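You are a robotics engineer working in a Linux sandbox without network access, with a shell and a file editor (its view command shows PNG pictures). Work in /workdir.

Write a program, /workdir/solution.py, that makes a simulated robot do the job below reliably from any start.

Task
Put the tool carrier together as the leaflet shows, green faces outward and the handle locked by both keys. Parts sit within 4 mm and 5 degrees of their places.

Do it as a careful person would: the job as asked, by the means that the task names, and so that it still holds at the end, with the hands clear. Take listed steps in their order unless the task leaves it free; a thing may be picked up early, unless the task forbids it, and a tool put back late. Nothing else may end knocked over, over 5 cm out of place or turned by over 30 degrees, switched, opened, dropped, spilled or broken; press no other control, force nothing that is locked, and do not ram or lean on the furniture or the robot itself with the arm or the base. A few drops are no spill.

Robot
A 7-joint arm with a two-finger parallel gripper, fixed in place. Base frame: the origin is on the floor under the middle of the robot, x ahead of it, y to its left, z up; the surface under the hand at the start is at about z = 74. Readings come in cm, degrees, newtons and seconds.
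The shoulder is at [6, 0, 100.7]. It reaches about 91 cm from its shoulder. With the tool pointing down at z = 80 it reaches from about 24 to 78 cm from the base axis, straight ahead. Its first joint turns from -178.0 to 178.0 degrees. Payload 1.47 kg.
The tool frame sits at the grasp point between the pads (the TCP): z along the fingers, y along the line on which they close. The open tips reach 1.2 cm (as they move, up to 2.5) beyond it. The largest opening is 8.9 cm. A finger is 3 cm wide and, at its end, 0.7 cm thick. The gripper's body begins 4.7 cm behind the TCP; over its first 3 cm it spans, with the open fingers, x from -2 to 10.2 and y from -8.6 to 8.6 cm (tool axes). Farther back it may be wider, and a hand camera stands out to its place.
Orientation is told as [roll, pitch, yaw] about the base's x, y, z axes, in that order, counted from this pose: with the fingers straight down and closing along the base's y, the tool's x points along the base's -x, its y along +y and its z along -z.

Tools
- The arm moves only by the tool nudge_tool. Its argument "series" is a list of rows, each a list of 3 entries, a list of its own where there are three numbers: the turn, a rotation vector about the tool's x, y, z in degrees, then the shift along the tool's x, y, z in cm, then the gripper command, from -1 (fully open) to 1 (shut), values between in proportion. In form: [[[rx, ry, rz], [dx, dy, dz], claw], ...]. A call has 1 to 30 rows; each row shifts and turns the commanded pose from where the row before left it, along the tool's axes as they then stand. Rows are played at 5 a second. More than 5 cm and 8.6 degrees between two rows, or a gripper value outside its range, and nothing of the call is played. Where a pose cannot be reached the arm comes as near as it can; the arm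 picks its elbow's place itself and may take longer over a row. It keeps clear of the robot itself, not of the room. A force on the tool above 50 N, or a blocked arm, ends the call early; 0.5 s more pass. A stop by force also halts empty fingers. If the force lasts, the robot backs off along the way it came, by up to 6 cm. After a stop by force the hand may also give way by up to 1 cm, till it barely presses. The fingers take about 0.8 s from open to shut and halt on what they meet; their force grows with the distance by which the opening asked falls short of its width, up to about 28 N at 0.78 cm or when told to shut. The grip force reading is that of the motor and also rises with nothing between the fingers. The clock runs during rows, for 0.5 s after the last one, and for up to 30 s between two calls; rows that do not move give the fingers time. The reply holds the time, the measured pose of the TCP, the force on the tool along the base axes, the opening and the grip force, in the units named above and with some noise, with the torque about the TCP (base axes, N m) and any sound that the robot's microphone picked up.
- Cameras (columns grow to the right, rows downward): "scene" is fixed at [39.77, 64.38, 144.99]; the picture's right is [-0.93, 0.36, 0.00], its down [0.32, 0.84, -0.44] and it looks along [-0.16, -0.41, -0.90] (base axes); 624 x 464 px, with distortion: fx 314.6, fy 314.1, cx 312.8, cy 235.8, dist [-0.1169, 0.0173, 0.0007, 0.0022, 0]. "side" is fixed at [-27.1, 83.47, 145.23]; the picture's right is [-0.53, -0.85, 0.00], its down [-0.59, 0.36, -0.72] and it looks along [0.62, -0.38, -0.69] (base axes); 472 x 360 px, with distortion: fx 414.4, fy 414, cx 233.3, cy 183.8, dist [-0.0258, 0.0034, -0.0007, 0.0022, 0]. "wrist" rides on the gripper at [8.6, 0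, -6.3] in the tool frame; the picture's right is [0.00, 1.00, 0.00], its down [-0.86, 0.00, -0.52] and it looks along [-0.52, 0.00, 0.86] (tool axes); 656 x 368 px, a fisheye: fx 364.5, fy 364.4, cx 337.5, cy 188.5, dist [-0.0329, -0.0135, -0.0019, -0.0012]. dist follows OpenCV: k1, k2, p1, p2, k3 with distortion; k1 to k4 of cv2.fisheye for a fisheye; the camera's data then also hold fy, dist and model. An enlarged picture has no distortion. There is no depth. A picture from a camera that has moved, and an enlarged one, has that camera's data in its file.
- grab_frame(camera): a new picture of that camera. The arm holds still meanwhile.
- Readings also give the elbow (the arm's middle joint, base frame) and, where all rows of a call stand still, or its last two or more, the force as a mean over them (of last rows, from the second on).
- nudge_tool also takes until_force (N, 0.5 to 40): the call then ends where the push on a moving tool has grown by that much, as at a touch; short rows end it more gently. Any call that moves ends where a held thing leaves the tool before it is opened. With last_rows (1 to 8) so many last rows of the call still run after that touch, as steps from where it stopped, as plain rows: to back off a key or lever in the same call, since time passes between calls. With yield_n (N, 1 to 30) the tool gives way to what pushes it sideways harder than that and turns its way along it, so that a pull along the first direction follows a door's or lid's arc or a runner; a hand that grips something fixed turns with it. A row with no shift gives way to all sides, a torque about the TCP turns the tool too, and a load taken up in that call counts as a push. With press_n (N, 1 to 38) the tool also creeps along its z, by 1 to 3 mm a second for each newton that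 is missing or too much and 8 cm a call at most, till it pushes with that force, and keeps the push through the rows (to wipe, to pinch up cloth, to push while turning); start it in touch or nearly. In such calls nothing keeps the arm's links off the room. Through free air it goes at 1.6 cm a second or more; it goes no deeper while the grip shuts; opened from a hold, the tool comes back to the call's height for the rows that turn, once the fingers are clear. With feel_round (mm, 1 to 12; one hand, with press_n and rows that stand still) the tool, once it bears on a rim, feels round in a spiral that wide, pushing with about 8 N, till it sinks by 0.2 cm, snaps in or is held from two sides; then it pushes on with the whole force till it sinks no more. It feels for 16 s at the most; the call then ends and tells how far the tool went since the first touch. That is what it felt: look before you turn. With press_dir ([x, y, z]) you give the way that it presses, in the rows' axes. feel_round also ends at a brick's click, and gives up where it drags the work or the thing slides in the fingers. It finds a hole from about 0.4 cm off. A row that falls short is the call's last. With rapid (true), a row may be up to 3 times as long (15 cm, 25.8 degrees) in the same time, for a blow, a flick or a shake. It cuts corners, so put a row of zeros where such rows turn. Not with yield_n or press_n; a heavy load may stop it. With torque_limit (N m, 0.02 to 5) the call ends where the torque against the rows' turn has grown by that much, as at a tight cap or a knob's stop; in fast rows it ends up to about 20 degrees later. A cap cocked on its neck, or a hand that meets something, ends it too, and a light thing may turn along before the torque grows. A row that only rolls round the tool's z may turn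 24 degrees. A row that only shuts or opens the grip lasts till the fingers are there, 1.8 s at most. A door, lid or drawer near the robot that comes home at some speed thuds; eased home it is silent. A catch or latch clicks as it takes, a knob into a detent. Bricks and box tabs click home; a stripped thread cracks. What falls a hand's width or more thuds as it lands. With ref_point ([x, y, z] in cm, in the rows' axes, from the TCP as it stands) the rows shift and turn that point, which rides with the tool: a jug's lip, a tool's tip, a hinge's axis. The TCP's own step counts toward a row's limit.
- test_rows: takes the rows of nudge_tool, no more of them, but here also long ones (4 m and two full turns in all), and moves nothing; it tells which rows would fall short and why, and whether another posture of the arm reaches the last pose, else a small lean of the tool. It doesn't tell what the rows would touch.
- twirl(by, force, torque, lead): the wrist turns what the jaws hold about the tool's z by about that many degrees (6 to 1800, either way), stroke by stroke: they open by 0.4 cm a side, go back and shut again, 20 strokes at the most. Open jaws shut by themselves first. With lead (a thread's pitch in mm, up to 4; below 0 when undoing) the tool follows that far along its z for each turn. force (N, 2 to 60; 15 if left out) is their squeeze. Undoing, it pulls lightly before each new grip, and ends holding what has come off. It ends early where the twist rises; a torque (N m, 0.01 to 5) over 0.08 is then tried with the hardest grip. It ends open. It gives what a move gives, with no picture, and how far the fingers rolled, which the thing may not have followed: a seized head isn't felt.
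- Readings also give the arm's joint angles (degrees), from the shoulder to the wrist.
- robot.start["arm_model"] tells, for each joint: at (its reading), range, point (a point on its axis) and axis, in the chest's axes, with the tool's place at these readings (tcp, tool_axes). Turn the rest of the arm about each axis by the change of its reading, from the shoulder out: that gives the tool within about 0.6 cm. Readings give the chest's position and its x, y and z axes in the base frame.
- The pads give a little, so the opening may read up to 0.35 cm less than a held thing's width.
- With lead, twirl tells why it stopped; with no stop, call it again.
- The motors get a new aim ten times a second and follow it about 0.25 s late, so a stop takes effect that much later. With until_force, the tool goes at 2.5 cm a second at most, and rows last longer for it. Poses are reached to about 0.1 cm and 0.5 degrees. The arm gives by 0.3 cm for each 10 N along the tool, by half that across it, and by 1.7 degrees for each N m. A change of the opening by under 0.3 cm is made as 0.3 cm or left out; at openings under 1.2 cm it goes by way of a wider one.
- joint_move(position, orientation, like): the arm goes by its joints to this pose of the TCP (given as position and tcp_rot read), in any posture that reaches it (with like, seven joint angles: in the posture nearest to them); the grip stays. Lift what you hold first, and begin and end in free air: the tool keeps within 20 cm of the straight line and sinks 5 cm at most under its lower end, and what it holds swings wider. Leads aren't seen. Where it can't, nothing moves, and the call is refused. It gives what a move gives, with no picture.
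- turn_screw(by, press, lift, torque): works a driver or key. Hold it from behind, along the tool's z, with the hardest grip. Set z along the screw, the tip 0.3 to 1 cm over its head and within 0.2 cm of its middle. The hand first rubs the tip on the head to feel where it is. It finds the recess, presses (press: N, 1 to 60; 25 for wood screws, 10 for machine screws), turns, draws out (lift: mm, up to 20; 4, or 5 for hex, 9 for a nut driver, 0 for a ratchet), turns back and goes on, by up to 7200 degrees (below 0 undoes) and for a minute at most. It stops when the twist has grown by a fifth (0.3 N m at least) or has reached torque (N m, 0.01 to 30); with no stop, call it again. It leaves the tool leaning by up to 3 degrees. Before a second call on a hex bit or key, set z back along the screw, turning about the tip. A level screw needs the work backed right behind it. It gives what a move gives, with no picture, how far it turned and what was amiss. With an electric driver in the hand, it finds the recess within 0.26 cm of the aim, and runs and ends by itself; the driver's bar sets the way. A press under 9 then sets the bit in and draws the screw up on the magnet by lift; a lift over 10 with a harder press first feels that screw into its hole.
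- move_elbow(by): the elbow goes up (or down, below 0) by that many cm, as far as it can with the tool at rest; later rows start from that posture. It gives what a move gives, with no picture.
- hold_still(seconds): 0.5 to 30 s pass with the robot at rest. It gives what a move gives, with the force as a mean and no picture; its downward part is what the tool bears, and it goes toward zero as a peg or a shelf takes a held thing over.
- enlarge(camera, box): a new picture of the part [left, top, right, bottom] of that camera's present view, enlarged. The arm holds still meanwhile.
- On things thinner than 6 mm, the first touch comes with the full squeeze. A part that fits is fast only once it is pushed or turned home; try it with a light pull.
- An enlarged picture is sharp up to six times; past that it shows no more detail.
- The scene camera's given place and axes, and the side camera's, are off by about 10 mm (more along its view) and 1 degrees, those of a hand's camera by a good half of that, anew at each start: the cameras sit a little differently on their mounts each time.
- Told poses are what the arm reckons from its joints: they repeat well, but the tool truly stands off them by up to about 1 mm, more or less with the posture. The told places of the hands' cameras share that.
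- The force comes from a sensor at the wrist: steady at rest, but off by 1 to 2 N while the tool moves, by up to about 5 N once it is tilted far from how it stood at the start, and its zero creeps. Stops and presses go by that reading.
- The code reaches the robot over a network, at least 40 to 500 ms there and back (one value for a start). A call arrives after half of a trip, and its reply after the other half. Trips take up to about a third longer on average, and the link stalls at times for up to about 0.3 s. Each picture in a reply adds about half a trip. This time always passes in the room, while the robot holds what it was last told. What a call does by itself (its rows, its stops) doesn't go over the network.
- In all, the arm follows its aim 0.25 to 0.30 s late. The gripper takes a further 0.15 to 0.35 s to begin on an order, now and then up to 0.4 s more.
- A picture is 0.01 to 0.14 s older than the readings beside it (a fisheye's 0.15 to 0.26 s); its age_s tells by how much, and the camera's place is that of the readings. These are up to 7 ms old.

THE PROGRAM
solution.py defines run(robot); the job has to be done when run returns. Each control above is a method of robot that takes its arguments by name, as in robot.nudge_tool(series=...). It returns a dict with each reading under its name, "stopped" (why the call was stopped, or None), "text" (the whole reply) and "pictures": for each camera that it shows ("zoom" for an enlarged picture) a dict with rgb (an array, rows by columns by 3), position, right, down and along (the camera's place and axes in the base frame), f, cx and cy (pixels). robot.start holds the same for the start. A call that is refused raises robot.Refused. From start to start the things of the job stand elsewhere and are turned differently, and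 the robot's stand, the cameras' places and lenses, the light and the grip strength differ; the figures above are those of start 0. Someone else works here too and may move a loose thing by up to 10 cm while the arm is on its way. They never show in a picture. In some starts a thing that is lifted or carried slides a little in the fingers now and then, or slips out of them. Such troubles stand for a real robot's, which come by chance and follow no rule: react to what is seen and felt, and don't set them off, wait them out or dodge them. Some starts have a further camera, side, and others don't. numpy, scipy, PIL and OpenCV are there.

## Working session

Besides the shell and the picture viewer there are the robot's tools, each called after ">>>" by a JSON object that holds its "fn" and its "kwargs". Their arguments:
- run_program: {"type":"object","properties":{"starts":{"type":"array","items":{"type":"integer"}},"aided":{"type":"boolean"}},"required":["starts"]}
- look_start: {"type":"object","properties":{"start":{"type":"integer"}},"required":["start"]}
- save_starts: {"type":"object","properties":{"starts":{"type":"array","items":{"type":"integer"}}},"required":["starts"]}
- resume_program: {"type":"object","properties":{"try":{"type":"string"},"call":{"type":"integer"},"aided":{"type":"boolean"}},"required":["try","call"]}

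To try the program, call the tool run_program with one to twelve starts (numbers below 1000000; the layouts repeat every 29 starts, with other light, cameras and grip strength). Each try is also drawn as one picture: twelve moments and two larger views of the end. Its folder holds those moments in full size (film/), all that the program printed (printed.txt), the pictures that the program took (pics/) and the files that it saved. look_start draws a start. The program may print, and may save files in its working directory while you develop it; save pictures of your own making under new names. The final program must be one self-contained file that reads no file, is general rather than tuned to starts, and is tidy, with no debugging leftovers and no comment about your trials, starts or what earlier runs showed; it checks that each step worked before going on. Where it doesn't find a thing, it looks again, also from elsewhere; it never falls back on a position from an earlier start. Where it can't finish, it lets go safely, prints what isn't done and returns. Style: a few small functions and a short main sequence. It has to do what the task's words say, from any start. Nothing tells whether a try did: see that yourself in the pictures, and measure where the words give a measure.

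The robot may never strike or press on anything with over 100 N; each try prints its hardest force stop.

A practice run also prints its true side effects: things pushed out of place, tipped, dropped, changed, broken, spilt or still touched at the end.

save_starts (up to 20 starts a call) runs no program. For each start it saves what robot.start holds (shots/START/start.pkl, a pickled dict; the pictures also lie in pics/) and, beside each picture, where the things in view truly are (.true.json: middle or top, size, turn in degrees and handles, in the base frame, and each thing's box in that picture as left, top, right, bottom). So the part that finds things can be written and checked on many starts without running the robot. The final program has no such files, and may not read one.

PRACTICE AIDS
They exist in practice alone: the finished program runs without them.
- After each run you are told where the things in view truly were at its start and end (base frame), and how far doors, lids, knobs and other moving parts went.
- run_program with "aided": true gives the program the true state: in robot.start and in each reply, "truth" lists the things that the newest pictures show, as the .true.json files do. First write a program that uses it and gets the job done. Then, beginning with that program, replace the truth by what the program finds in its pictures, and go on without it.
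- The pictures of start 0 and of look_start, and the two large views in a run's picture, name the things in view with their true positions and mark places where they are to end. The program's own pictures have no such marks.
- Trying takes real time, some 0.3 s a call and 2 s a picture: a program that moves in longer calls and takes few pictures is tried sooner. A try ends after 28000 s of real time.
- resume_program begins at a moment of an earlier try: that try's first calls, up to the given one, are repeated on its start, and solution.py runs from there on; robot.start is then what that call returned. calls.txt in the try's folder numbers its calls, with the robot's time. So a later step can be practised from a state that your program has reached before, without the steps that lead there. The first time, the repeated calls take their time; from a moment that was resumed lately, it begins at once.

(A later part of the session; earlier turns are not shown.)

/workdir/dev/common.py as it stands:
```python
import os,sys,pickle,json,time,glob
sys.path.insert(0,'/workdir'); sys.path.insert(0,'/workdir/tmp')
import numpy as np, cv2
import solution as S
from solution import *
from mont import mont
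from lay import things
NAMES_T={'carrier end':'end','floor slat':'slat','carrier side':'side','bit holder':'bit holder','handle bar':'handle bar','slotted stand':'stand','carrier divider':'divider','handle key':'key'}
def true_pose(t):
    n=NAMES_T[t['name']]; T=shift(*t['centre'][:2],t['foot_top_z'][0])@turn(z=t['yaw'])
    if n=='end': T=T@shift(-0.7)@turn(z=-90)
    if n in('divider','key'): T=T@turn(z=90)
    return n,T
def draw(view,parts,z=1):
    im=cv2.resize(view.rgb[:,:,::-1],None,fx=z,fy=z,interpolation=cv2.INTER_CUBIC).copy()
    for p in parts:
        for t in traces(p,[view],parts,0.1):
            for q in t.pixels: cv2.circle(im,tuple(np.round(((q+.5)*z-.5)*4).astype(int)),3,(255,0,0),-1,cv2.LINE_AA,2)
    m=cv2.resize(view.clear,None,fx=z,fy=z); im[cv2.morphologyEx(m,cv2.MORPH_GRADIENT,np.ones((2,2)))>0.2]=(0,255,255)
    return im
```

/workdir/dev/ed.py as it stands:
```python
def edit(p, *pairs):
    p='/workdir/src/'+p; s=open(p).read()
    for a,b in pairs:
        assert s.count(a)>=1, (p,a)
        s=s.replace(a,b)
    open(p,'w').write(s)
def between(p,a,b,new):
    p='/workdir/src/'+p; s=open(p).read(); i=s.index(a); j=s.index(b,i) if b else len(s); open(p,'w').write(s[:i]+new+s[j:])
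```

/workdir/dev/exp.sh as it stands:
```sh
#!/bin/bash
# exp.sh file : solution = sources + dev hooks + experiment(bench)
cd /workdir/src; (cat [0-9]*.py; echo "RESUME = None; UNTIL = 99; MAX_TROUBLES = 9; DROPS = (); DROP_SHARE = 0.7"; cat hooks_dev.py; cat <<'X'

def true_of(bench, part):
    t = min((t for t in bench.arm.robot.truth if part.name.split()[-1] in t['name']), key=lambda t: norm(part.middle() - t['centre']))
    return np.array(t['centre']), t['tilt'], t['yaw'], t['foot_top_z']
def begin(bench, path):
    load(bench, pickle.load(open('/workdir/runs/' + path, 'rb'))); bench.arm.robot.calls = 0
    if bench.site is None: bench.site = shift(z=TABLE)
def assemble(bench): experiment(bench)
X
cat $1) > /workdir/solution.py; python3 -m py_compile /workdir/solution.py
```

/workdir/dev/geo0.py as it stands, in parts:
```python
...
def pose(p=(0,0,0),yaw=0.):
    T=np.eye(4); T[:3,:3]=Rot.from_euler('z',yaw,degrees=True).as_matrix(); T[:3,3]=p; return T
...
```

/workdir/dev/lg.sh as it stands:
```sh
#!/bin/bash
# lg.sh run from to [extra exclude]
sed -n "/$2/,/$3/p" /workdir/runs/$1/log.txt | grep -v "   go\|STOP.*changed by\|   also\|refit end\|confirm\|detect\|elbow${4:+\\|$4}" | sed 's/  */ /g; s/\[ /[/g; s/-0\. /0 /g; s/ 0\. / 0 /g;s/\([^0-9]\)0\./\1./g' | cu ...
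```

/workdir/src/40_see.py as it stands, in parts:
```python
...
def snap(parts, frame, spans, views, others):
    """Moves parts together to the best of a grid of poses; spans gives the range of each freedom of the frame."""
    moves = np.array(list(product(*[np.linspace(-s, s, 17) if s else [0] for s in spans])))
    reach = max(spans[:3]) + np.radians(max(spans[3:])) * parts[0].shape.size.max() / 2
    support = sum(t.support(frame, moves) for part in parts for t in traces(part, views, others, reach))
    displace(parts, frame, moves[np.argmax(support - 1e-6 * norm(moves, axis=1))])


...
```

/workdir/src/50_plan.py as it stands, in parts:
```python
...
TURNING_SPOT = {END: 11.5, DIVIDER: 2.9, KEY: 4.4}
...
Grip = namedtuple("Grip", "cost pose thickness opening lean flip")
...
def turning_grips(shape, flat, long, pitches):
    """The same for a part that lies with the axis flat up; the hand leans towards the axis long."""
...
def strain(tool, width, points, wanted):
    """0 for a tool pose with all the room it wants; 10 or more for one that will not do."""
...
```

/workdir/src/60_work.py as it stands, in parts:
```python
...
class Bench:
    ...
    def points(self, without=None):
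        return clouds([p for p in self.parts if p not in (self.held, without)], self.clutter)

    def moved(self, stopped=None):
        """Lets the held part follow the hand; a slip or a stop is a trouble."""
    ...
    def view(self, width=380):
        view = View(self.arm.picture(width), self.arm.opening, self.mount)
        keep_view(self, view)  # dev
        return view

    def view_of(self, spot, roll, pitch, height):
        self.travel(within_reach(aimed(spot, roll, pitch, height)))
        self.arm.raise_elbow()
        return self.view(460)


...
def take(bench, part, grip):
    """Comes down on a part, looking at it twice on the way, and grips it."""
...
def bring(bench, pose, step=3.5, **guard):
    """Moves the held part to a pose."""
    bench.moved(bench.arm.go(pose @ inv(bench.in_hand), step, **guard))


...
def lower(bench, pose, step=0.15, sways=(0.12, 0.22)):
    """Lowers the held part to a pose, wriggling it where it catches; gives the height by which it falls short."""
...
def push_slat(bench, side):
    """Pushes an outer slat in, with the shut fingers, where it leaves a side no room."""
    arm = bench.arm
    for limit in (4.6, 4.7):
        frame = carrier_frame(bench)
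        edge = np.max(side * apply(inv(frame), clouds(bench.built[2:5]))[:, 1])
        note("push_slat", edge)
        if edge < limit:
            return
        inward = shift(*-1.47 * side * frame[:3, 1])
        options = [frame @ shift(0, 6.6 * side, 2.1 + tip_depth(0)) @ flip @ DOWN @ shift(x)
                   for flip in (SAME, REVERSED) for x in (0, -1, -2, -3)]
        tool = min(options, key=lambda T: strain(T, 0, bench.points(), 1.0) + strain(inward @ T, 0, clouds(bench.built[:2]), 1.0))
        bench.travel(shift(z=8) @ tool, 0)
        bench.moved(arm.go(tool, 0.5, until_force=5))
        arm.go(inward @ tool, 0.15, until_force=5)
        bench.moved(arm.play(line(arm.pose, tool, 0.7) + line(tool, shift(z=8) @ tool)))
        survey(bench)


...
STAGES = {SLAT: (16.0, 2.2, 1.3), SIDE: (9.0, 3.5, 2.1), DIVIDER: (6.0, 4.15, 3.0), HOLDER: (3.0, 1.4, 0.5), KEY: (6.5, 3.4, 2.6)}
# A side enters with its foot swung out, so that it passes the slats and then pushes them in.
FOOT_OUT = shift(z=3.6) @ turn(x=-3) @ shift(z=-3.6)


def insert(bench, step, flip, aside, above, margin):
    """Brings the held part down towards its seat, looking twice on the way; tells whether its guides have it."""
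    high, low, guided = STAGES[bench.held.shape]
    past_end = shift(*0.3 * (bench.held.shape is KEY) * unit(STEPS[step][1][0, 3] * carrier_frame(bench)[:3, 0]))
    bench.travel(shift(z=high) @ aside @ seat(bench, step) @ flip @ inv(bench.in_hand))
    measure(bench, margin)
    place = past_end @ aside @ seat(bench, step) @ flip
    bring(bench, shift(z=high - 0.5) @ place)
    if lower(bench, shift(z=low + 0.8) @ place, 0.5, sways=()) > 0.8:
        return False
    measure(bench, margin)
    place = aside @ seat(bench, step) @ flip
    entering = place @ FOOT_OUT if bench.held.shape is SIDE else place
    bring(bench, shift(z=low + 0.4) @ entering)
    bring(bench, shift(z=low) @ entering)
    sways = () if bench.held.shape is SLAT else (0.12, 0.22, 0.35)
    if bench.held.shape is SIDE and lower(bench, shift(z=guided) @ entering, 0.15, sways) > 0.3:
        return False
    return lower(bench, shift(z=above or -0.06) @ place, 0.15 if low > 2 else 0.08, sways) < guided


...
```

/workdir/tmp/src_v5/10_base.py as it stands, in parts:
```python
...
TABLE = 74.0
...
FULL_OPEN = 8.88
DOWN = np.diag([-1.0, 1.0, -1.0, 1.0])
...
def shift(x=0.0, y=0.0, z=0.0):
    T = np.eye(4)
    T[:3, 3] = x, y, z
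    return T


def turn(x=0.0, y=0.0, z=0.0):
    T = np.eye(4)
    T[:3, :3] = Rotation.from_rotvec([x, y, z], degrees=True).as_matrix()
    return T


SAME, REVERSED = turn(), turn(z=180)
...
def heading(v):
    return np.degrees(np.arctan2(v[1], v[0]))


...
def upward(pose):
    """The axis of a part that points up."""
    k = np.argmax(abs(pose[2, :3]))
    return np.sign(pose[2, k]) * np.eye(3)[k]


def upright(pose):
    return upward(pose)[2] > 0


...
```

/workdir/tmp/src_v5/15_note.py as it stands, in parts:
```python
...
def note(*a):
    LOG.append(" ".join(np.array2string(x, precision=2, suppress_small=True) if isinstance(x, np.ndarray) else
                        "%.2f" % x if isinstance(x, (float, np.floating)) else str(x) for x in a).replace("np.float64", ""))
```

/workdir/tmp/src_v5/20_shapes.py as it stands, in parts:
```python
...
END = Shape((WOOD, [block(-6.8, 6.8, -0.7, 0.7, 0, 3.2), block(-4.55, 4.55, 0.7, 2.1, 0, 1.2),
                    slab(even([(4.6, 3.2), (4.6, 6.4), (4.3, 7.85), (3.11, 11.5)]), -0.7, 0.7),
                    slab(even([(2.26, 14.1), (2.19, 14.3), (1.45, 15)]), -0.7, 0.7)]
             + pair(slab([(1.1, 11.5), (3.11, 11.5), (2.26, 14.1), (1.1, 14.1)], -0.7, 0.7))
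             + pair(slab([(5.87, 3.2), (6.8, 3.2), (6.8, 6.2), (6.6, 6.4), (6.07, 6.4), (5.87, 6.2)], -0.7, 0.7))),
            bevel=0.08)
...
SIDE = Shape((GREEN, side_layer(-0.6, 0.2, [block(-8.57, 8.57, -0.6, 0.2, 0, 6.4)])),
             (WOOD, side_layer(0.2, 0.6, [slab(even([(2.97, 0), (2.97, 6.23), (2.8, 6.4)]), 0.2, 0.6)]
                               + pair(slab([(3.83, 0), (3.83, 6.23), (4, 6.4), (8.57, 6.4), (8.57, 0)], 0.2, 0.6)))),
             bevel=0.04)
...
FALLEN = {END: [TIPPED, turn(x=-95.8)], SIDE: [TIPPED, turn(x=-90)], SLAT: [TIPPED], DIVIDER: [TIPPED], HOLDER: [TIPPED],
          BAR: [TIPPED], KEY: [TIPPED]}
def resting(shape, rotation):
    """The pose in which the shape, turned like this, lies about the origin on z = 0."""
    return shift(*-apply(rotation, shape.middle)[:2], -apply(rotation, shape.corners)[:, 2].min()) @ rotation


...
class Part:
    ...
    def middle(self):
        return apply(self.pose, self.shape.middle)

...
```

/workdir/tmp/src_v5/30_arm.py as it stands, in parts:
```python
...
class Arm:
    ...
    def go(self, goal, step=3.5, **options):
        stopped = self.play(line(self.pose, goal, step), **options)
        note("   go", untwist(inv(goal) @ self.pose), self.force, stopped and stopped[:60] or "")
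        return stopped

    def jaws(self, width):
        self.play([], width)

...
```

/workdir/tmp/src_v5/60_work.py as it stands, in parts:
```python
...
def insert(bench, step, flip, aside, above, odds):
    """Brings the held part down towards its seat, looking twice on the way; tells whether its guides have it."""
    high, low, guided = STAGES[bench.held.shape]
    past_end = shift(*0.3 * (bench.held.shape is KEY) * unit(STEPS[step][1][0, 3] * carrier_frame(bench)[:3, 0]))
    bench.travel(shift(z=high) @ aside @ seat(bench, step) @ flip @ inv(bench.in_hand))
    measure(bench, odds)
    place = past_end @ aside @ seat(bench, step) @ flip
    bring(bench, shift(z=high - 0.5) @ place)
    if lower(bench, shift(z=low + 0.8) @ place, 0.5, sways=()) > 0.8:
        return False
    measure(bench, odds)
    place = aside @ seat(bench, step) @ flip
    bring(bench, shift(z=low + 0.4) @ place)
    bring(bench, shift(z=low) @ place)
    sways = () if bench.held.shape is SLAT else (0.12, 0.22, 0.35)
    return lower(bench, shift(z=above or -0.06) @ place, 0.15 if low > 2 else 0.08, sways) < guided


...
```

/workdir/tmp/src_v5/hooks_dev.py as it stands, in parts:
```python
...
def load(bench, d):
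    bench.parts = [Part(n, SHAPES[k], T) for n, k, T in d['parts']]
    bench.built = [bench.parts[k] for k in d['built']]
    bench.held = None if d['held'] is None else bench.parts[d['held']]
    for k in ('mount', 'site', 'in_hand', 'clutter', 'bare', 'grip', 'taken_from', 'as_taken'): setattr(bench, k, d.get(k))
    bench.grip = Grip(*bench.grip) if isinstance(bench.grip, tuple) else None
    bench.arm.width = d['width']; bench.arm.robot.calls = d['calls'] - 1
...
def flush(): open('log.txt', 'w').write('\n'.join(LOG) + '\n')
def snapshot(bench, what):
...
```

```bash
cd /workdir; for r in 040_start22 040_start24 040_start26 039_start16 039_start17 039_start19; do echo $r; dev/lg.sh $r "== state 5" "== state 7" "refit\|there\|sight\|grip\|truth\|pick" | cut -c1-110; done | grep -v "^==" | head -150
```

```text
040_start22
true_end [.08 -.36 .01 -.21 0 .43]
 inspect slat .79 moved [-.11 0 .01 0 0 .09] off [-.14 .08 0 0 0 .53] #27
true_end [-.01 -.06 .01 -.13 0 .24]
push_slat 4.46
 measure .85 [0 .03 0 0 .01 -.02] carrier [-.07 0 .02 0 -.01 -.1 ] #30
 lower [-.07 -.08 -.09 0 .11 -.16] [-.2 0 -.2]
 measure .81 [0 .03 0 0 -.01 -.04] carrier [.02 -.02 .01 0 -.01 -.02] #31
 lower [-.02 0 .01 0 .29 -.06] [-.4 .1 .6]
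 lower [0 -.23 2.03 -3. .19 -.07] [-.9 .2 -1.3]
 wriggle [.02 -.24 1.83 -2.8 .09 -.07] [-1.2 -.2 3.7]
 lower [.03 -.25 1.52 -2.2 .19 -.06] [-1.2 -.3 -1.2]
 wriggle [-.02 -.26 1.3 -2.1 .09 -.07] [-2.5 1.3 2.3]
 lower [.05 -.09 1.18 -2. .19 -.16] [.3 -.3 -1.6]
 wriggle [.02 -.17 .97 -1.9 .09 .03] [-1.9 .8 .2]
 lower [.03 .03 .02 .1 .09 .04] [-.6 -.3 .8]
 inspect side .84 moved [.19 0 -.02 .04 0 .01] off [.03 .02 0 .04 0 -.05] #32
push_slat 4.69
 inspect side .83 moved [.01 -.01 -.01 .05 0 .07] off [.04 .04 0 .12 0 .02] #33
push_slat 4.71
 inspect side .81 moved [-.01 .01 .02 .01 0 -.16] off [.04 .05 0 .13 0 -.1 ] #34
 measure .88 [.15 .06 -2.7 0 -.93 .01] carrier [.04 -.09 0 0 .01 -.21] #37
 lower [0 -.01 -.05 .2 .06 .1 ] [.3 -.1 0 ]
 measure .88 [-.04 .06 -2.55 0 -.43 .01] carrier [-.04 -.05 0 0 0 -.13] #38
 lower [.02 .03 -.02 0 -.05 .24] [-.2 .1 -.2]
 lower [.04 .03 .11 -.1 -.14 .33] [-.7 -.5 .6]
 inspect side .91 moved [.07 .03 .03 .43 0 .37] off [.03 .04 0 .43 0 -.03] #39
040_start24
true_end [-.05 -.46 .07 -.23 0 -.15]
 inspect slat .81 moved [-.03 0 0 . .01 .18] off [.03 -.03 0 -.01 -.01 -.42] #27
true_end [-.02 .04 .01 -.05 0 .01]
push_slat 4.71
 inspect slat .79 moved [.01 -.07 .02 -.01 .01 .19] off [.04 .02 0 -.01 -.01 -.25] #28
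push_slat 4.57
 measure .87 [-.01 .05 0 -.01 .06 -.01] carrier [-.02 -.01 0 0 -.01 -.05] #31
 lower [.06 .01 -.01 .01 .03 -.03] [-.1 .6 -.6]
 measure .86 [-.03 .06 0 -.01 .05 -.02] carrier [.03 -.01 0 0 0 .08] #32
 lower [-.04 -.15 1.67 .15 -.18 .08] [.3 .3 .8]
 wriggle [-.07 -.06 1.51 .15 -.38 .07] [.6 .6 3.7]
 lower [-.06 .01 1.36 .45 -.57 .01] [.9 1.2 .1]
 wriggle [-.01 -.07 1.2 .55 -.77 .12] [-.4 1.2 3. ]
 lower [-.03 -.03 1.19 .55 -.67 -.08] [.8 1.5 1.4]
 wriggle [-.11 -.15 .97 .56 -1.17 .1 ] [1.7 3. 2.8]
 lower [-.08 -.16 .92 .55 -.97 .11] [1. 2. 1.9]
 measure .86 [-.03 .05 0 -.01 .18 -.01] carrier [-.19 -.14 .01 0 0 -.17] #33
 lower [.02 -.08 -.03 .11 -.09 .39] [-.3 .7 -.4]
 measure .85 [0 .05 0 -.01 .12 -.01] carrier [-.03 0 0 . 0 -.08] #34
 lower [-.03 -.01 .62 .15 .47 -.13] [-.3 .6 .3]
 wriggle [-.13 -.09 .2 .15 .37 -.13] [1.6 .9 -.1]
 lower [-.01 .06 .04 .05 .05 .24] [.7 .2 .3]
 lower [-.02 -.08 1.65 -2.26 .06 .25] [.4 1.4 -.6]
 wriggle [-.07 -.18 1.4 -2.26 -.04 .15] [.5 1.2 .3]
 lower [-.03 -.09 1.28 -2.06 -.14 .18] [-.3 .8 -1.2]
 wriggle [-.18 -.18 1.19 -2.16 .06 .17] [1.5 2. 2. ]
 lower [.02 .03 .01 -.09 -.03 -.07] [. .7 .3]
 inspect side .92 moved [.06 -.01 .02 .04 -.01 .03] off [.1 -.01 0 .04 -.01 0 ] #35
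push_slat 4.84
 inspect side .92 moved [-.01 .03 -.01 .01 0 .06] off [.1 -.01 -.01 .07 -.02 .05] #36
push_slat 4.46
 measure .80 [-.03 .03 0 -.01 -.04 -.01] carrier [.03 0 0 0 0 -.08] #39
 lower [.04 .01 -.08 -.01 -.05 .09] [-.4 .4 -.4]
 measure .82 [-.03 .07 0 -.01 0 -.03] carrier [0 -.05 -.01 0 -.01 -.09] #40
 lower [-.03 0 .12 .19 .18 .07] [-.9 .2 -.4]
 lower [-.03 -.15 1.76 -2.11 .38 .07] [-.5 .1 -.5]
 wriggle [-.06 -.14 1.48 -2.11 .28 .06] [-2.1 -.6 .3]
 lower [.01 .07 .05 .09 -.21 .06] [-.1 .4 -.5]
 inspect side .86 moved [-.04 .06 -.02 .04 .01 .07] off [0 .01 0 .04 .01 -.05] #41
040_start26
true_end [-.03 -.3 0 .02 0 .15]
 inspect slat .70 moved [-.08 .02 0 0 0 .13] off [-.06 .1 0 0 . .11] #27
true_end [-.06 .01 .01 -.03 0 -.15]
push_slat 4.68
 inspect slat .73 moved [-.11 .06 .01 .01 0 0 ] off [-.17 .16 0 .01 0 .15] #28
push_slat 4.50
 measure .82 [. .1 0 -.01 .03 -.05] carrier [-.03 .03 -.01 0 0 .01] #31
 lower [.02 .02 -.02 .09 .14 .3 ] [. -.1 -1.2]
 measure .81 [. .15 .01 -.02 .1 -.11] carrier [.06 .01 0 0 0 -.35] #32
 lower [0 .03 .73 .18 -.1 .09] [. .2 -.4]
 wriggle [-.07 -.12 .61 -.02 0 0 ] [1.2 1.1 -1.4]
 lower [.03 .04 .03 .08 0 .1 ] [.2 .6 -.8]
 lower [.02 -.08 1.64 -2.22 0 .1 ] [. .1 -2.5]
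 wriggle [.02 -.13 1.52 -2.22 0 .1 ] [-.3 .5 -.1]
 lower [.02 -.13 1.51 -2.22 0 0 ] [.3 .7 -.2]
 wriggle [.06 -.11 1.24 -2.22 0 0 ] [1.1 1.1 -1. ]
 lower [.1 -.09 1.21 -2.02 0 .1 ] [.6 .6 -1.1]
 wriggle [.05 -.09 .94 -2.02 0 .1 ] [1.7 .5 -.6]
 lower [.03 .03 .09 -.12 .11 -.11] [-.3 .2 -.3]
 inspect side .87 moved [.03 -.07 .01 -.02 0 -.03] off [0 -.01 0 -.02 0 -.12] #33
push_slat 4.76
 inspect side .88 moved [0 .03 0 .12 0 .02] off [-.01 0 .01 .08 .01 -.12] #34
push_slat 4.50
 measure .85 [-.03 .1 -.01 -.01 -.05 -.03] carrier [.04 .08 -.02 0 .01 -.03] #37
 lower [.03 .02 .03 .11 .05 .08] [.1 .3 -1.3]
 measure .87 [.02 .08 0 -.01 0 -.02] carrier [.04 -.06 0 0 .01 .06] #38
 lower [-.02 0 .07 .01 -.01 .03] [.2 0 -.3]
 lower [-.01 -.22 1.81 -2.49 -.1 -.07] [-.2 -.4 -2.1]
 wriggle [-.07 -.28 1.67 -2.49 0 -.07] [-1.2 -2.2 2.4]
 lower [-.09 -.23 1.62 -2.19 -.1 -.07] [-1.2 .2 -1.9]
 wriggle [-.09 -.32 1.44 -2.29 0 -.27] [-1.4 -1.2 3.4]
 lower [-.09 -.34 1.37 -2.29 0 -.17] [-1.6 -.7 .5]
 wriggle [-.14 -.36 1.15 -2.29 -.1 -.17] [-2.9 -2.2 3.4]
 lower [-.01 .11 .09 -.09 -.1 -.07] [-1.1 1.7 .2]
 inspect side .83 moved [.07 .14 0 .05 0 -.2 ] off [.08 .01 0 .05 0 -.08] #39
039_start16
true_end [.06 -.33 .04 -.32 0 .09]
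 inspect slat .79 moved [-.09 .04 -.01 .01 -.01 .4 ] off [.17 .1 0 .01 -.01 .24] #21
true_end [-.03 0 .01 -.19 0 .06]
push_slat 4.54
 measure .90 [.06 .02 0 -.04 .03 -.09] carrier [.01 -.01 0 0 -.01 .03] #23
 lower [.03 .07 -.02 -.04 -.17 .14] [-.2 -.3 -.7]
 measure .91 [.01 .04 0 -.02 0 -.07] carrier [-.06 .01 -.01 0 0 .18] #24
 lower [-.1 .09 .06 .08 0 -.03] [.2 -.8 0 ]
 inspect side .83 moved [.04 .06 .02 .03 0 0 ] off [-.01 .03 .01 .03 0 .04] #25
push_slat 4.70
 inspect side .79 moved [. 0 0 .04 0 .08] off [-.01 .03 .01 .08 -.01 .15] #26
push_slat 4.53
 measure .84 [.01 0 -.01 0 -.04 -.01] carrier [. -.01 0 0 .01 .3 ] #28
 lower [-.01 -.02 -.06 -.2 .05 -.22] [. -.5 -.6]
 measure .84 [.02 .05 0 0 -.03 .01] carrier [-.09 -.01 .01 0 0 -.17] #29
 lower [-.08 -.04 .03 -.2 .04 -.03] [.6 -.1 0 ]
 inspect side .91 moved [-.2 -.01 -.01 .03 .01 -.03] off [-.05 0 0 .03 .01 .14] #30
039_start17
true_end [-.1 -.28 0 -.13 0 -.21]
 inspect slat .80 moved [-.11 .08 .03 .01 -.02 .13] off [.21 .08 .01 .01 -.02 -.14] #21
true_end [.01 -.13 .01 -.09 0 -.14]
 inspect slat .80 moved [-.1 -.01 0 0 -.01 .26] off [.17 .06 .01 0 -.03 .11] #22
true_end [.02 -.04 0 -.08 0 -.05]
push_slat 4.59
 measure .81 [.01 .02 .01 0 .04 0 ] carrier [.03 -.02 0 . 0 -.04] #24
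 lower [-.03 -.02 0 -.1 .24 -.01] [.1 .6 -1.2]
 measure .81 [-.01 .05 0 -.01 .03 -.01] carrier [-.01 .05 0 . 0 .1 ] #25
 lower [.02 .01 .79 .09 .23 -.06] [-.6 .6 -2.5]
 wriggle [.03 -.04 .68 -.1 .13 -.22] [1.4 1.4 -1. ]
 lower [.03 -.05 .66 -.1 .03 -.12] [.9 1.2 -.5]
 wriggle [.09 -.07 .42 -.3 -.17 -.19] [.7 1.4 .8]
 lower [.05 -.03 .12 -.3 -.47 -.29] [1.2 .3 2.9]
 inspect side .84 moved [.1 -.02 0 .51 .01 -.39] off [.02 .04 .01 .51 .01 -.08] #26
push_slat 4.63
 inspect side .86 moved [. -.01 -.02 .1 0 . ] off [.02 .05 -.01 .61 .01 -.1 ] #27
push_slat 4.56
 measure .82 [0 0 0 0 0 -.03] carrier [-.01 .02 0 0 0 0 ] #29
 lower [-.03 0 -.04 0 0 .03] [. -.2 -1.4]
 measure .86 [0 0 0 0 -.02 -.02] carrier [0 0 0 0 . -.07] #30
 lower [.03 .04 .08 .1 -.02 .1 ] [.1 .5 -.8]
 inspect side .86 moved [-.05 .03 -.02 .02 0 .09] off [.02 .01 -.01 .02 0 .01] #31
039_start19
true_end [-.04 -.42 -.03 .04 0 -.21]
 inspect slat .74 moved [.16 -.01 -.01 0 -.01 .19] off [.13 -.05 0 -.01 0 -.45] #21
true_end [-.04 .04 .02 -.1 0 -.61]
push_slat 4.59
```

```bash
cd /workdir; dev/lg.sh 040_start27 "== state T3" "== state 7" "refit\|there\|sight\|grip\|pick" | tail -22;  dev/lg.sh 040_start27 "== state 5" "== state 6" "refit\|there\|sight\|grip\|pick"; cat dev/rel.py; cd dev; python3 rel.py 040_start27 205 276 278 280 282 284
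```

```text
 lower [-.02 -.1 1.2 .4 -.7 -.13] [1.2 .8 .1]
 wriggle [-.02 -.17 1. .5 -.9 -.24] [1.8 1.4 -.4]
 lower [.01 -.15 .96 .3 -.8 -.24] [1.7 1.1 .2]
 measure .88 [.11 .03 -.44 .01 1.57 .01] carrier [-.11 .18 .01 0 0 -.29] #59
 truth carrier side [.06 -.06 .4 ] tilt 2 z [.35 .56]
 lower [-.09 .01 0 .21 .28 .09] [. .3 -.6]
 measure .89 [.1 .03 -.73 .01 4.65 .06] carrier [.05 -.01 .02 0 .01 -.01] #60
 truth carrier side [.12 -.09 .73] tilt 3 z [.89 .69]
 lower [-.06 -.08 1.21 -.08 .16 -.03] [.6 .3 -1. ]
 wriggle [-.06 -.11 1.08 -.08 -.05 .16] [-.2 .4 1.9]
 lower [-.07 -.11 1.06 -.08 -.15 .16] [.3 1. .1]
 wriggle [-.2 -.18 .77 -.18 -.15 .15] [1.5 1.4 .4]
 lower [-.1 .07 .26 .02 -.25 .16] [1.1 .9 -1.3]
 lower [-.1 -.15 2.42 -2.98 -.25 .07] [.3 -.1 -.6]
 wriggle [-.12 -.2 2.3 -3.08 -.45 .05] [-.8 -.1 3. ]
 lower [-.11 -.19 2.28 -3.08 -.45 .05] [.9 .6 .2]
 wriggle [-.2 -.26 2.14 -3.18 -.75 .24] [-.6 -.1 2.9]
 lower [-.22 -.26 2.07 -2.68 -.95 .18] [.2 .4 0 ]
 wriggle [-.28 -.29 1.85 -2.88 -.95 .16] [2. 1.2 1.6]
 lower [-.28 -.25 1.85 -2.98 -.95 .15] [2. 1.9 .3]
 inspect side .90 moved [-.18 -.05 0 -.05 0 .25] off [-.01 -.03 -.01 -.05 0 .1 ] #61
== state 7 call 505 time 1099.10 cpu 55
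== state 5 call 164 time 332.20 cpu 22
true_end [.18 -.3 0 -.05 0 .88]
 inspect slat .81 moved [0 -.01 0 0 0 .3 ] off [.01 .19 0 . 0 .21] #27
true_end [.06 0 .01 -.08 0 .42]
push_slat 4.41
 measure .86 [0 .08 0 -.01 0 -.03] carrier [-.07 -.02 .01 0 -.01 .01] #30
 truth carrier side [-.1 -.05 .06] tilt 0 z [.08 .04]
 lower [-.04 -.02 -.03 .09 -.09 .09] [.6 .4 -.6]
 measure .82 [0 .08 0 -.01 -.01 -.02] carrier [.03 0 .01 0 0 -.07] #31
 truth carrier side [.02 -.05 .04] tilt 0 z [.06 .02]
 lower [-.01 .08 -.11 .19 -.01 .16] [.4 .3 -.6]
 lower [. -.12 1.9 -2.51 -.01 .16] [. -.3 -.6]
 wriggle [-.05 -.17 1.62 -2.41 -.01 .16] [-1.1 -2. 2.6]
 lower [-.06 -.19 1.17 -1.71 .1 .07] [.1 -.5 -.7]
 wriggle [-.08 -.18 .92 -1.61 0 .07] [-1. -.4 .3]
 lower [.01 .13 .05 -.01 -.1 .07] [.1 .3 .6]
 inspect side .83 moved [.1 .13 0 0 0 -.01] off [.04 .04 0 0 0 -.04] #32
== state 6 call 205 time 418.00 cpu 25
# rel.py run call... : truth in the true carrier's frame
from common import *
log=pickle.load(open('../runs/%s/calls.pkl'%sys.argv[1],'rb'))
for c in map(int,sys.argv[2:]):
    k,a,r=log[c-1]; T=r['truth']; e=[t for t in T if t['name']=='carrier end']
    if len(e)<2: print(c,'no ends'); continue
    F=spanning(np.array(e[0]['centre']),np.array(e[1]['centre']),74); h=heading(F[:,0])
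    print(c,r.get('ft_force'),' '.join('%s%s y%.0f t%d'%(t['name'].split()[-1],apply(inv(F),np.array(t['centre'])).round(2).tolist(),(t['yaw']-h+45)%90-45,t['tilt']) for t in T if norm(apply(inv(F),np.array(t['centre']))[:2])<12.5).replace(', ',','))
205 None end[-8.63,0.0,7.5] y-0 t0 end[8.63,0.0,7.5] y0 t0 slat[0.0,3.25,1.9] y-0 t0 slat[-0.0,-2.97,1.9] y0 t0 slat[0.0,0.14,1.9] y-0 t0 side[0.0,-5.23,3.2] y-0 t0
276 None end[-8.63,0.0,7.5] y-0 t0 end[8.63,0.0,7.5] y0 t0 slat[0.07,3.04,1.9] y-0 t0 slat[-0.0,-2.97,1.9] y0 t0 slat[0.0,-0.0,1.9] y-0 t0 side[0.0,-5.23,3.2] y-0 t0
278 [0.0, 0.7, 0.3] end[-8.63,0.0,7.5] y-0 t0 end[8.63,0.0,7.5] y0 t0 slat[0.07,3.04,1.9] y-0 t0 slat[-0.0,-2.97,1.9] y0 t0 slat[0.0,-0.0,1.9] y-0 t0 side[0.0,-5.23,3.2] y-0 t0
280 [0.3, 0.4, -0.6] end[-8.63,0.0,7.5] y-0 t0 end[8.63,0.0,7.5] y0 t0 slat[0.07,3.04,1.9] y-0 t0 slat[-0.0,-2.97,1.9] y0 t0 slat[0.0,-0.0,1.9] y-0 t0 side[0.0,-5.23,3.2] y-0 t0 side[0.07,5.3,12.2] y0 t0
282 [0.5, 0.7, -0.5] end[-8.63,0.0,7.5] y-0 t0 end[8.63,0.0,7.5] y0 t0 slat[0.07,3.04,1.9] y-0 t0 slat[-0.0,-2.97,1.9] y0 t0 slat[0.0,-0.0,1.9] y-0 t0 side[0.0,-5.23,3.2] y-0 t0 side[0.0,5.23,11.7] y-1 t0
284 None end[-8.59,0.0,7.5] y-1 t0 end[8.59,0.0,7.5] y0 t0 slat[0.02,3.01,1.9] y0 t0 slat[-0.02,-3.01,1.9] y0 t0 slat[-0.04,-0.04,1.9] y0 t0 side[-0.01,-5.27,3.2] y0 t0 side[0.08,5.2,7.5] y-1 t0
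```

```bash
cd /workdir; PYTHONPATH=dev python3 - <<'E'
from ed import *
edit('60_work.py',
('''# A side enters with its foot swung out, so that it passes the slats and then pushes them in.
FOOT_OUT = shift(z=3.6) @ turn(x=-3) @ shift(z=-3.6)
''',''),
('''    entering = place @ FOOT_OUT if bench.held.shape is SIDE else place
    bring(bench, shift(z=low + 0.4) @ entering)
    bring(bench, shift(z=low) @ entering)
''','''    bring(bench, shift(z=low + 0.4) @ place)
    bring(bench, shift(z=low) @ place)
'''),
('''    if bench.held.shape is SIDE and lower(bench, shift(z=guided) @ entering, 0.15, sways) > 0.3:
        return False
''',''),
('for limit in (4.6, 4.7):','for limit in (4.56, 4.64):'),
('inward = shift(*-1.47 * side','inward = shift(*-1.62 * side'))
E
ls dev/*.py tmp/*.py | tr '\n' ' '; cat > tmp/e_wedge.py <<'E'
def experiment(bench):
    begin(bench, '040_start21/state0.pkl')
    d = pickle.load(open('/workdir/runs/040_start21/snap011.pkl', 'rb'))
    cl, ba = bench.clutter, bench.bare
    load(bench, d); bench.clutter, bench.bare = cl, ba; arm = bench.arm; arm.width = FULL_OPEN
    part = [p for p in bench.parts if p.shape is END and not upright(p.pose)][0]
    for pitch, spot in ((0, 10.9), (15, 11.2), (-15, 10.9), (0, 11.8)):
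        TURNING_SPOT[END] = spot
        opts = list(turning_grips(END, upward(part.pose), np.eye(3)[2], (pitch,)))
        c, g, w = min(opts, key=lambda o: strain(part.pose @ o[1], FULL_OPEN, bench.points(part), 2))
        grip = Grip(0, g, w, FULL_OPEN, 0, SAME)
        note('VARIANT', pitch, spot, w, strain(part.pose @ g, FULL_OPEN, bench.points(part), 2))
        try:
            take(bench, part, grip)
            note('  true', *true_of(bench, part))
            start = arm.pose
            for h in (2.5, 6):
                bench.moved(arm.go(shift(z=h) @ start, 0.5, rest=5)); note('  true', h, arm.opening, *true_of(bench, part))
            bench.moved(arm.go(shift(z=0.1) @ start, 0.4, rest=2)); note('  true', *true_of(bench, part))
            arm.jaws(FULL_OPEN); bench.held = None; arm.go(shift(z=6) @ start, 1); note('  true', *true_of(bench, part))
            v = [bench.view()]; snap([part], shift(*part.middle()), [1.5, 1.5, 0, 0, 0, 8], v, bench.parts)
        except Trouble as t:
            note('TROUBLE', t); arm.jaws(FULL_OPEN); bench.held = None; arm.go(shift(z=6) @ arm.pose, 1)
            if part not in bench.parts: bench.parts.append(part)
            v = [bench.view()]; snap([part], shift(*part.middle()), [1.5, 1.5, 0, 0, 0, 8], v, bench.parts)
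        flush()
E
dev/exp.sh /workdir/tmp/e_wedge.py
```

```text
dev/cal0.py dev/calls.py dev/cmd.py dev/common.py dev/crop.py dev/dims0.py dev/ed.py dev/fit0.py dev/geo0.py dev/h0.py dev/held.py dev/held_set.py dev/ld.py dev/r1.py dev/r2.py dev/rel.py dev/slips.py dev/snap.py dev/t1.py dev/t_bar.py dev/t_c.py dev/t_det.py dev/t_h2.py dev/t_held.py dev/t_insp.py dev/t_key.py dev/t_mem.py dev/t_plan.py dev/t_plan2.py dev/t_ref.py dev/t_ref2.py dev/t_site.py dev/t_slide.py dev/t_slide2.py dev/t_sw.py dev/t_x.py dev/tr.py dev/zoom.py tmp/e1.py tmp/e2.py tmp/lay.py tmp/lib0.py tmp/mont.py tmp/q.py 
```

>>> {"fn": "resume_program", "kwargs": {"try": "040_start21", "call": 169, "aided": true}}

```text
start 21: the program ran to its end; ended at 530 s after 50 calls; force stops 0; side effects: none; picture: runs/041_start21/film.png
truly, at the start (base frame, cm): carrier end middle [52.8, 25.2, 81.5], turned -106.0 degrees; carrier end middle [57.4, -13.9, 81.5], turned -154.0 degrees; floor slat middle [59.7, 14.8, 74.7], turned 174.0 degrees; floor slat middle [42.5, -0.1, 74.7], turned 29.0 degrees; floor slat middle [42.0, -13.1, 74.7], turned -8.0 degrees; carrier side middle [41.3, 38.2, 77.2], turned 4.0 degrees; carrier divider middle [37.2, 26.1, 76.4], turned 0.0 degrees; handle key middle [37.1, 17.3, 77.3], turned 0.0 degrees; carrier side middle [42.2, 43.4, 77.2], turned -178.0 degrees; carrier divider middle [42.0, 26.1, 76.4], turned 0.0 degrees; handle key middle [41.9, 17.3, 77.3], turned 0.0 degrees; bit holder middle [61.4, -0.5, 74.8], turned 163.0 degrees; handle bar middle [52.8, 48.9, 75.1], turned 9.0 degrees; slotted stand middle [39.6, 23.7, 74.9], turned -90.0 degrees
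truly, at the end (base frame, cm): carrier end middle [56.3, 28.2, 75.4], turned -101.0 degrees; carrier end middle [57.4, -13.9, 81.5], turned -154.0 degrees; floor slat middle [59.7, 14.8, 74.7], turned 174.0 degrees; floor slat middle [42.5, -0.1, 74.7], turned 29.0 degrees; floor slat middle [52.0, 9.4, 74.7], turned 171.0 degrees; carrier side middle [41.3, 38.2, 77.2], turned 4.0 degrees; carrier divider middle [37.2, 26.1, 76.4], turned 0.0 degrees; handle key middle [37.1, 17.3, 77.3], turned 0.0 degrees; carrier side middle [42.2, 43.4, 77.2], turned -178.0 degrees; carrier divider middle [42.0, 26.1, 76.4], turned 0.0 degrees; handle key middle [41.9, 17.3, 77.3], turned 0.0 degrees; bit holder middle [61.4, -0.5, 74.8], turned 163.0 degrees; handle bar middle [52.8, 48.9, 75.1], turned 9.0 degrees; slotted stand middle [39.6, 23.7, 74.9], turned -90.0 degrees; carrier leaflet middle [81.1, 26.7, 87.3], turned -88.0 degrees
Not done: end, end, slat, slat, slat, side, side, divider, divider, bit holder, handle bar, key, key
```

```bash
cd /workdir; dev/lg.sh 041_start21 "VARIANT" "ZZZ" "there\|sight"
```

```text
VARIANT 0 10.90 7.59 .95
 grip 7.52 7.59 [-.4 .2 2.5]
 true [57.2 30.5 75.4] 90 -8.00 [74.0, 76.8]
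 true 2.50 7.44 [57.1 30.2 77.3] 75 -117.00 [74.0, 80.5]
 true 6 7.32 [57. 30.1 79.7] 52 -117.00 [74.0, 85.4]
 true [56.9 30. 75.4] 90 -117.00 [74.0, 76.8]
 true [56.9 30. 75.4] 90 -98.00 [74.0, 76.8]
VARIANT 15 11.20 7.53 .84
 grip 7.48 7.53 [.8 .2 1.8]
 true [57. 29.9 75.4] 90 134.00 [74.0, 76.8]
 true 2.50 7.40 [57. 29.8 77.3] 75 -117.00 [74.0, 80.5]
 true 6 7.28 [57.1 30. 79.8] 51 -117.00 [74.0, 85.6]
 true [56.8 29.4 75.4] 90 134.00 [74.0, 76.8]
 true [56.8 29.4 75.4] 90 -95.00 [74.0, 76.8]
VARIANT -15 10.90 7.53 .24
 grip 7.44 7.53 [.1 -.3 .2]
 true [56.7 29.4 75.4] 90 160.00 [74.0, 76.8]
 true 2.50 7.28 [56.7 29.3 77.2] 76 -117.00 [74.0, 80.5]
 true 6 7.16 [56.7 29.2 79.7] 53 -117.00 [74.0, 85.3]
 true [56.5 28.8 75.4] 90 -115.00 [74.0, 76.8]
 true [56.5 28.8 75.4] 90 -93.00 [74.0, 76.8]
VARIANT 0 11.80 7.00 .62
 grip 6.96 7.00 [.6 .2 -.2]
 true [56.6 28.7 75.4] 90 141.00 [74.0, 76.8]
 true 2.50 6.88 [56.5 28.6 77.1] 76 -117.00 [74.0, 80.3]
 true 6 6.76 [56.5 28.6 79.5] 55 -117.00 [74.0, 84.9]
 true [56.3 28.2 75.4] 90 129.00 [74.0, 76.8]
 true [56.3 28.2 75.4] 90 -101.00 [74.0, 76.8]
```

```bash
cd /workdir; cat > tmp/e_wedge.py <<'E'
def experiment(bench):
    begin(bench, '040_start21/state0.pkl')
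    d = pickle.load(open('/workdir/runs/040_start21/snap011.pkl', 'rb'))
    cl, ba = bench.clutter, bench.bare
    load(bench, d); bench.clutter, bench.bare = cl, ba; arm = bench.arm; arm.width = FULL_OPEN
    part = [p for p in bench.parts if p.shape is END and not upright(p.pose)][0]
    for pitch, spot, fall in ((0, 11.6, 1), (0, 11.6, 1), (-20, 11.6, -1), (-20, 11.6, -1), (0, 11.6, 0)):
        TURNING_SPOT[END] = spot
        opts = list(turning_grips(END, upward(part.pose), np.eye(3)[2], (pitch,)))
        c, g, w = min(opts, key=lambda o: strain(part.pose @ o[1], FULL_OPEN, bench.points(part), 2))
        grip = Grip(0, g, w, FULL_OPEN, 0, SAME)
        note('VARIANT', pitch, spot, w, upward(part.pose), strain(part.pose @ g, FULL_OPEN, bench.points(part), 2))
        take(bench, part, grip)
        note('  true', *true_of(bench, part))
        start = arm.pose
        for h in (8, 10, 12.5):
            bench.moved(arm.go(shift(z=h) @ start, 0.7, rest=2)); note('  true', h, arm.opening, *true_of(bench, part))
        arm.go(shift(z=8.5) @ start, 0.2, until_force=2.5); note('  down', arm.pose[2, 3] - start[2, 3], arm.opening, arm.force, *true_of(bench, part))
        bench.view(); snapshot(bench, 'x')
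        arm.jaws(FULL_OPEN); bench.held = None; arm.go(shift(z=8) @ arm.pose, 1); note('  true', *true_of(bench, part))
        c, tilt, yaw, _ = true_of(bench, part)
        if tilt > 5 or not fall: break
        u = part.pose[:3, 0]
        up = shift(*c) @ turn(z=heading(u)) @ shift(*-END.middle)
        arm.jaws(0)
        t = up @ shift(0, -3 * fall, 15.5) @ (SAME if (up @ DOWN)[:3, 0] @ arm.pose[:3, 0] > 0 else REVERSED) @ DOWN
        arm.go(shift(z=5) @ t, 1.5); arm.go(t, 1.5); arm.go(shift(*6.5 * fall * up[:3, 1]) @ t, 0.5); arm.go(shift(z=5) @ arm.pose, 1.5, rest=4)
        c, tilt, yaw, _ = true_of(bench, part); note('  knocked', c, tilt)
        rest = resting(END, FALLEN[END][fall > 0])
        part.pose = shift(*c[:2], TABLE) @ turn(z=heading(u)) @ rest
        v = [bench.view_of(c, 0, 20, 30)]; snap([part], shift(*part.middle()), [1.5, 1.5, 0, 0, 0, 10], v, bench.parts)
        flush()
E
dev/exp.sh /workdir/tmp/e_wedge.py
```

```text
(no output)
```

>>> {"fn": "resume_program", "kwargs": {"try": "040_start21", "call": 169, "aided": true}}

```text
start 21: the program ran to its end; ended at 442 s after 13 calls; force stops 0; side effects: none; picture: runs/042_start21/film.png
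truly, at the start (base frame, cm): carrier end middle [52.8, 25.2, 81.5], turned -106.0 degrees; carrier end middle [57.4, -13.9, 81.5], turned -154.0 degrees; floor slat middle [59.7, 14.8, 74.7], turned 174.0 degrees; floor slat middle [42.5, -0.1, 74.7], turned 29.0 degrees; floor slat middle [42.0, -13.1, 74.7], turned -8.0 degrees; carrier side middle [41.3, 38.2, 77.2], turned 4.0 degrees; carrier divider middle [37.2, 26.1, 76.4], turned 0.0 degrees; handle key middle [37.1, 17.3, 77.3], turned 0.0 degrees; carrier side middle [42.2, 43.4, 77.2], turned -178.0 degrees; carrier divider middle [42.0, 26.1, 76.4], turned 0.0 degrees; handle key middle [41.9, 17.3, 77.3], turned 0.0 degrees; bit holder middle [61.4, -0.5, 74.8], turned 163.0 degrees; handle bar middle [52.8, 48.9, 75.1], turned 9.0 degrees; slotted stand middle [39.6, 23.7, 74.9], turned -90.0 degrees
truly, at the end (base frame, cm): carrier end middle [60.7, 37.5, 75.4], turned 45.0 degrees; carrier end middle [57.4, -13.9, 81.5], turned -154.0 degrees; floor slat middle [59.7, 14.8, 74.7], turned 174.0 degrees; floor slat middle [42.5, -0.1, 74.7], turned 29.0 degrees; floor slat middle [52.0, 9.4, 74.7], turned 171.0 degrees; carrier side middle [41.3, 38.2, 77.2], turned 4.0 degrees; carrier divider middle [37.2, 26.1, 76.4], turned 0.0 degrees; handle key middle [37.1, 17.3, 77.3], turned 0.0 degrees; carrier side middle [42.2, 43.4, 77.2], turned -178.0 degrees; carrier divider middle [42.0, 26.1, 76.4], turned 0.0 degrees; handle key middle [41.9, 17.3, 77.3], turned 0.0 degrees; bit holder middle [61.4, -0.5, 74.8], turned 163.0 degrees; handle bar middle [52.8, 48.9, 75.1], turned 9.0 degrees; carrier leaflet middle [81.1, 26.7, 87.3], turned -88.0 degrees; slotted stand middle [39.6, 23.7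, 74.9], turned -90.0 degrees
Not done: end, end, slat, slat, slat, side, side, divider, divider, bit holder, handle bar, key, key
```

```bash
cd /workdir; dev/lg.sh 042_start21 "VARIANT" "ZZZ" "sight"
```

```text
VARIANT 0 11.60 7.12 [. 1. .] .91
 there end .83 #1
 there end .78 #2
 grip 7.08 7.12 [.6 .4 -.4]
 true [57.1 30.6 75.4] 90 141.00 [74.0, 76.8]
 true 8 6.84 [57.1 30.5 80.7] 39 -117.00 [74.0, 87.4]
 true 10 6.72 [57.5 31.2 81.6] 18 -117.00 [74.0, 89.1]
 true 12.50 6.72 [57.4 31.3 83.9] 16 -117.00 [76.3, 91.5]
 down 10.18 6.72 [.5 .2 .1] [57.5 31.3 81.6] 16 -117.00 [74.0, 89.2] #3
 true [60.7 37.5 75.4] 90 45.00 [74.0, 76.8]
```

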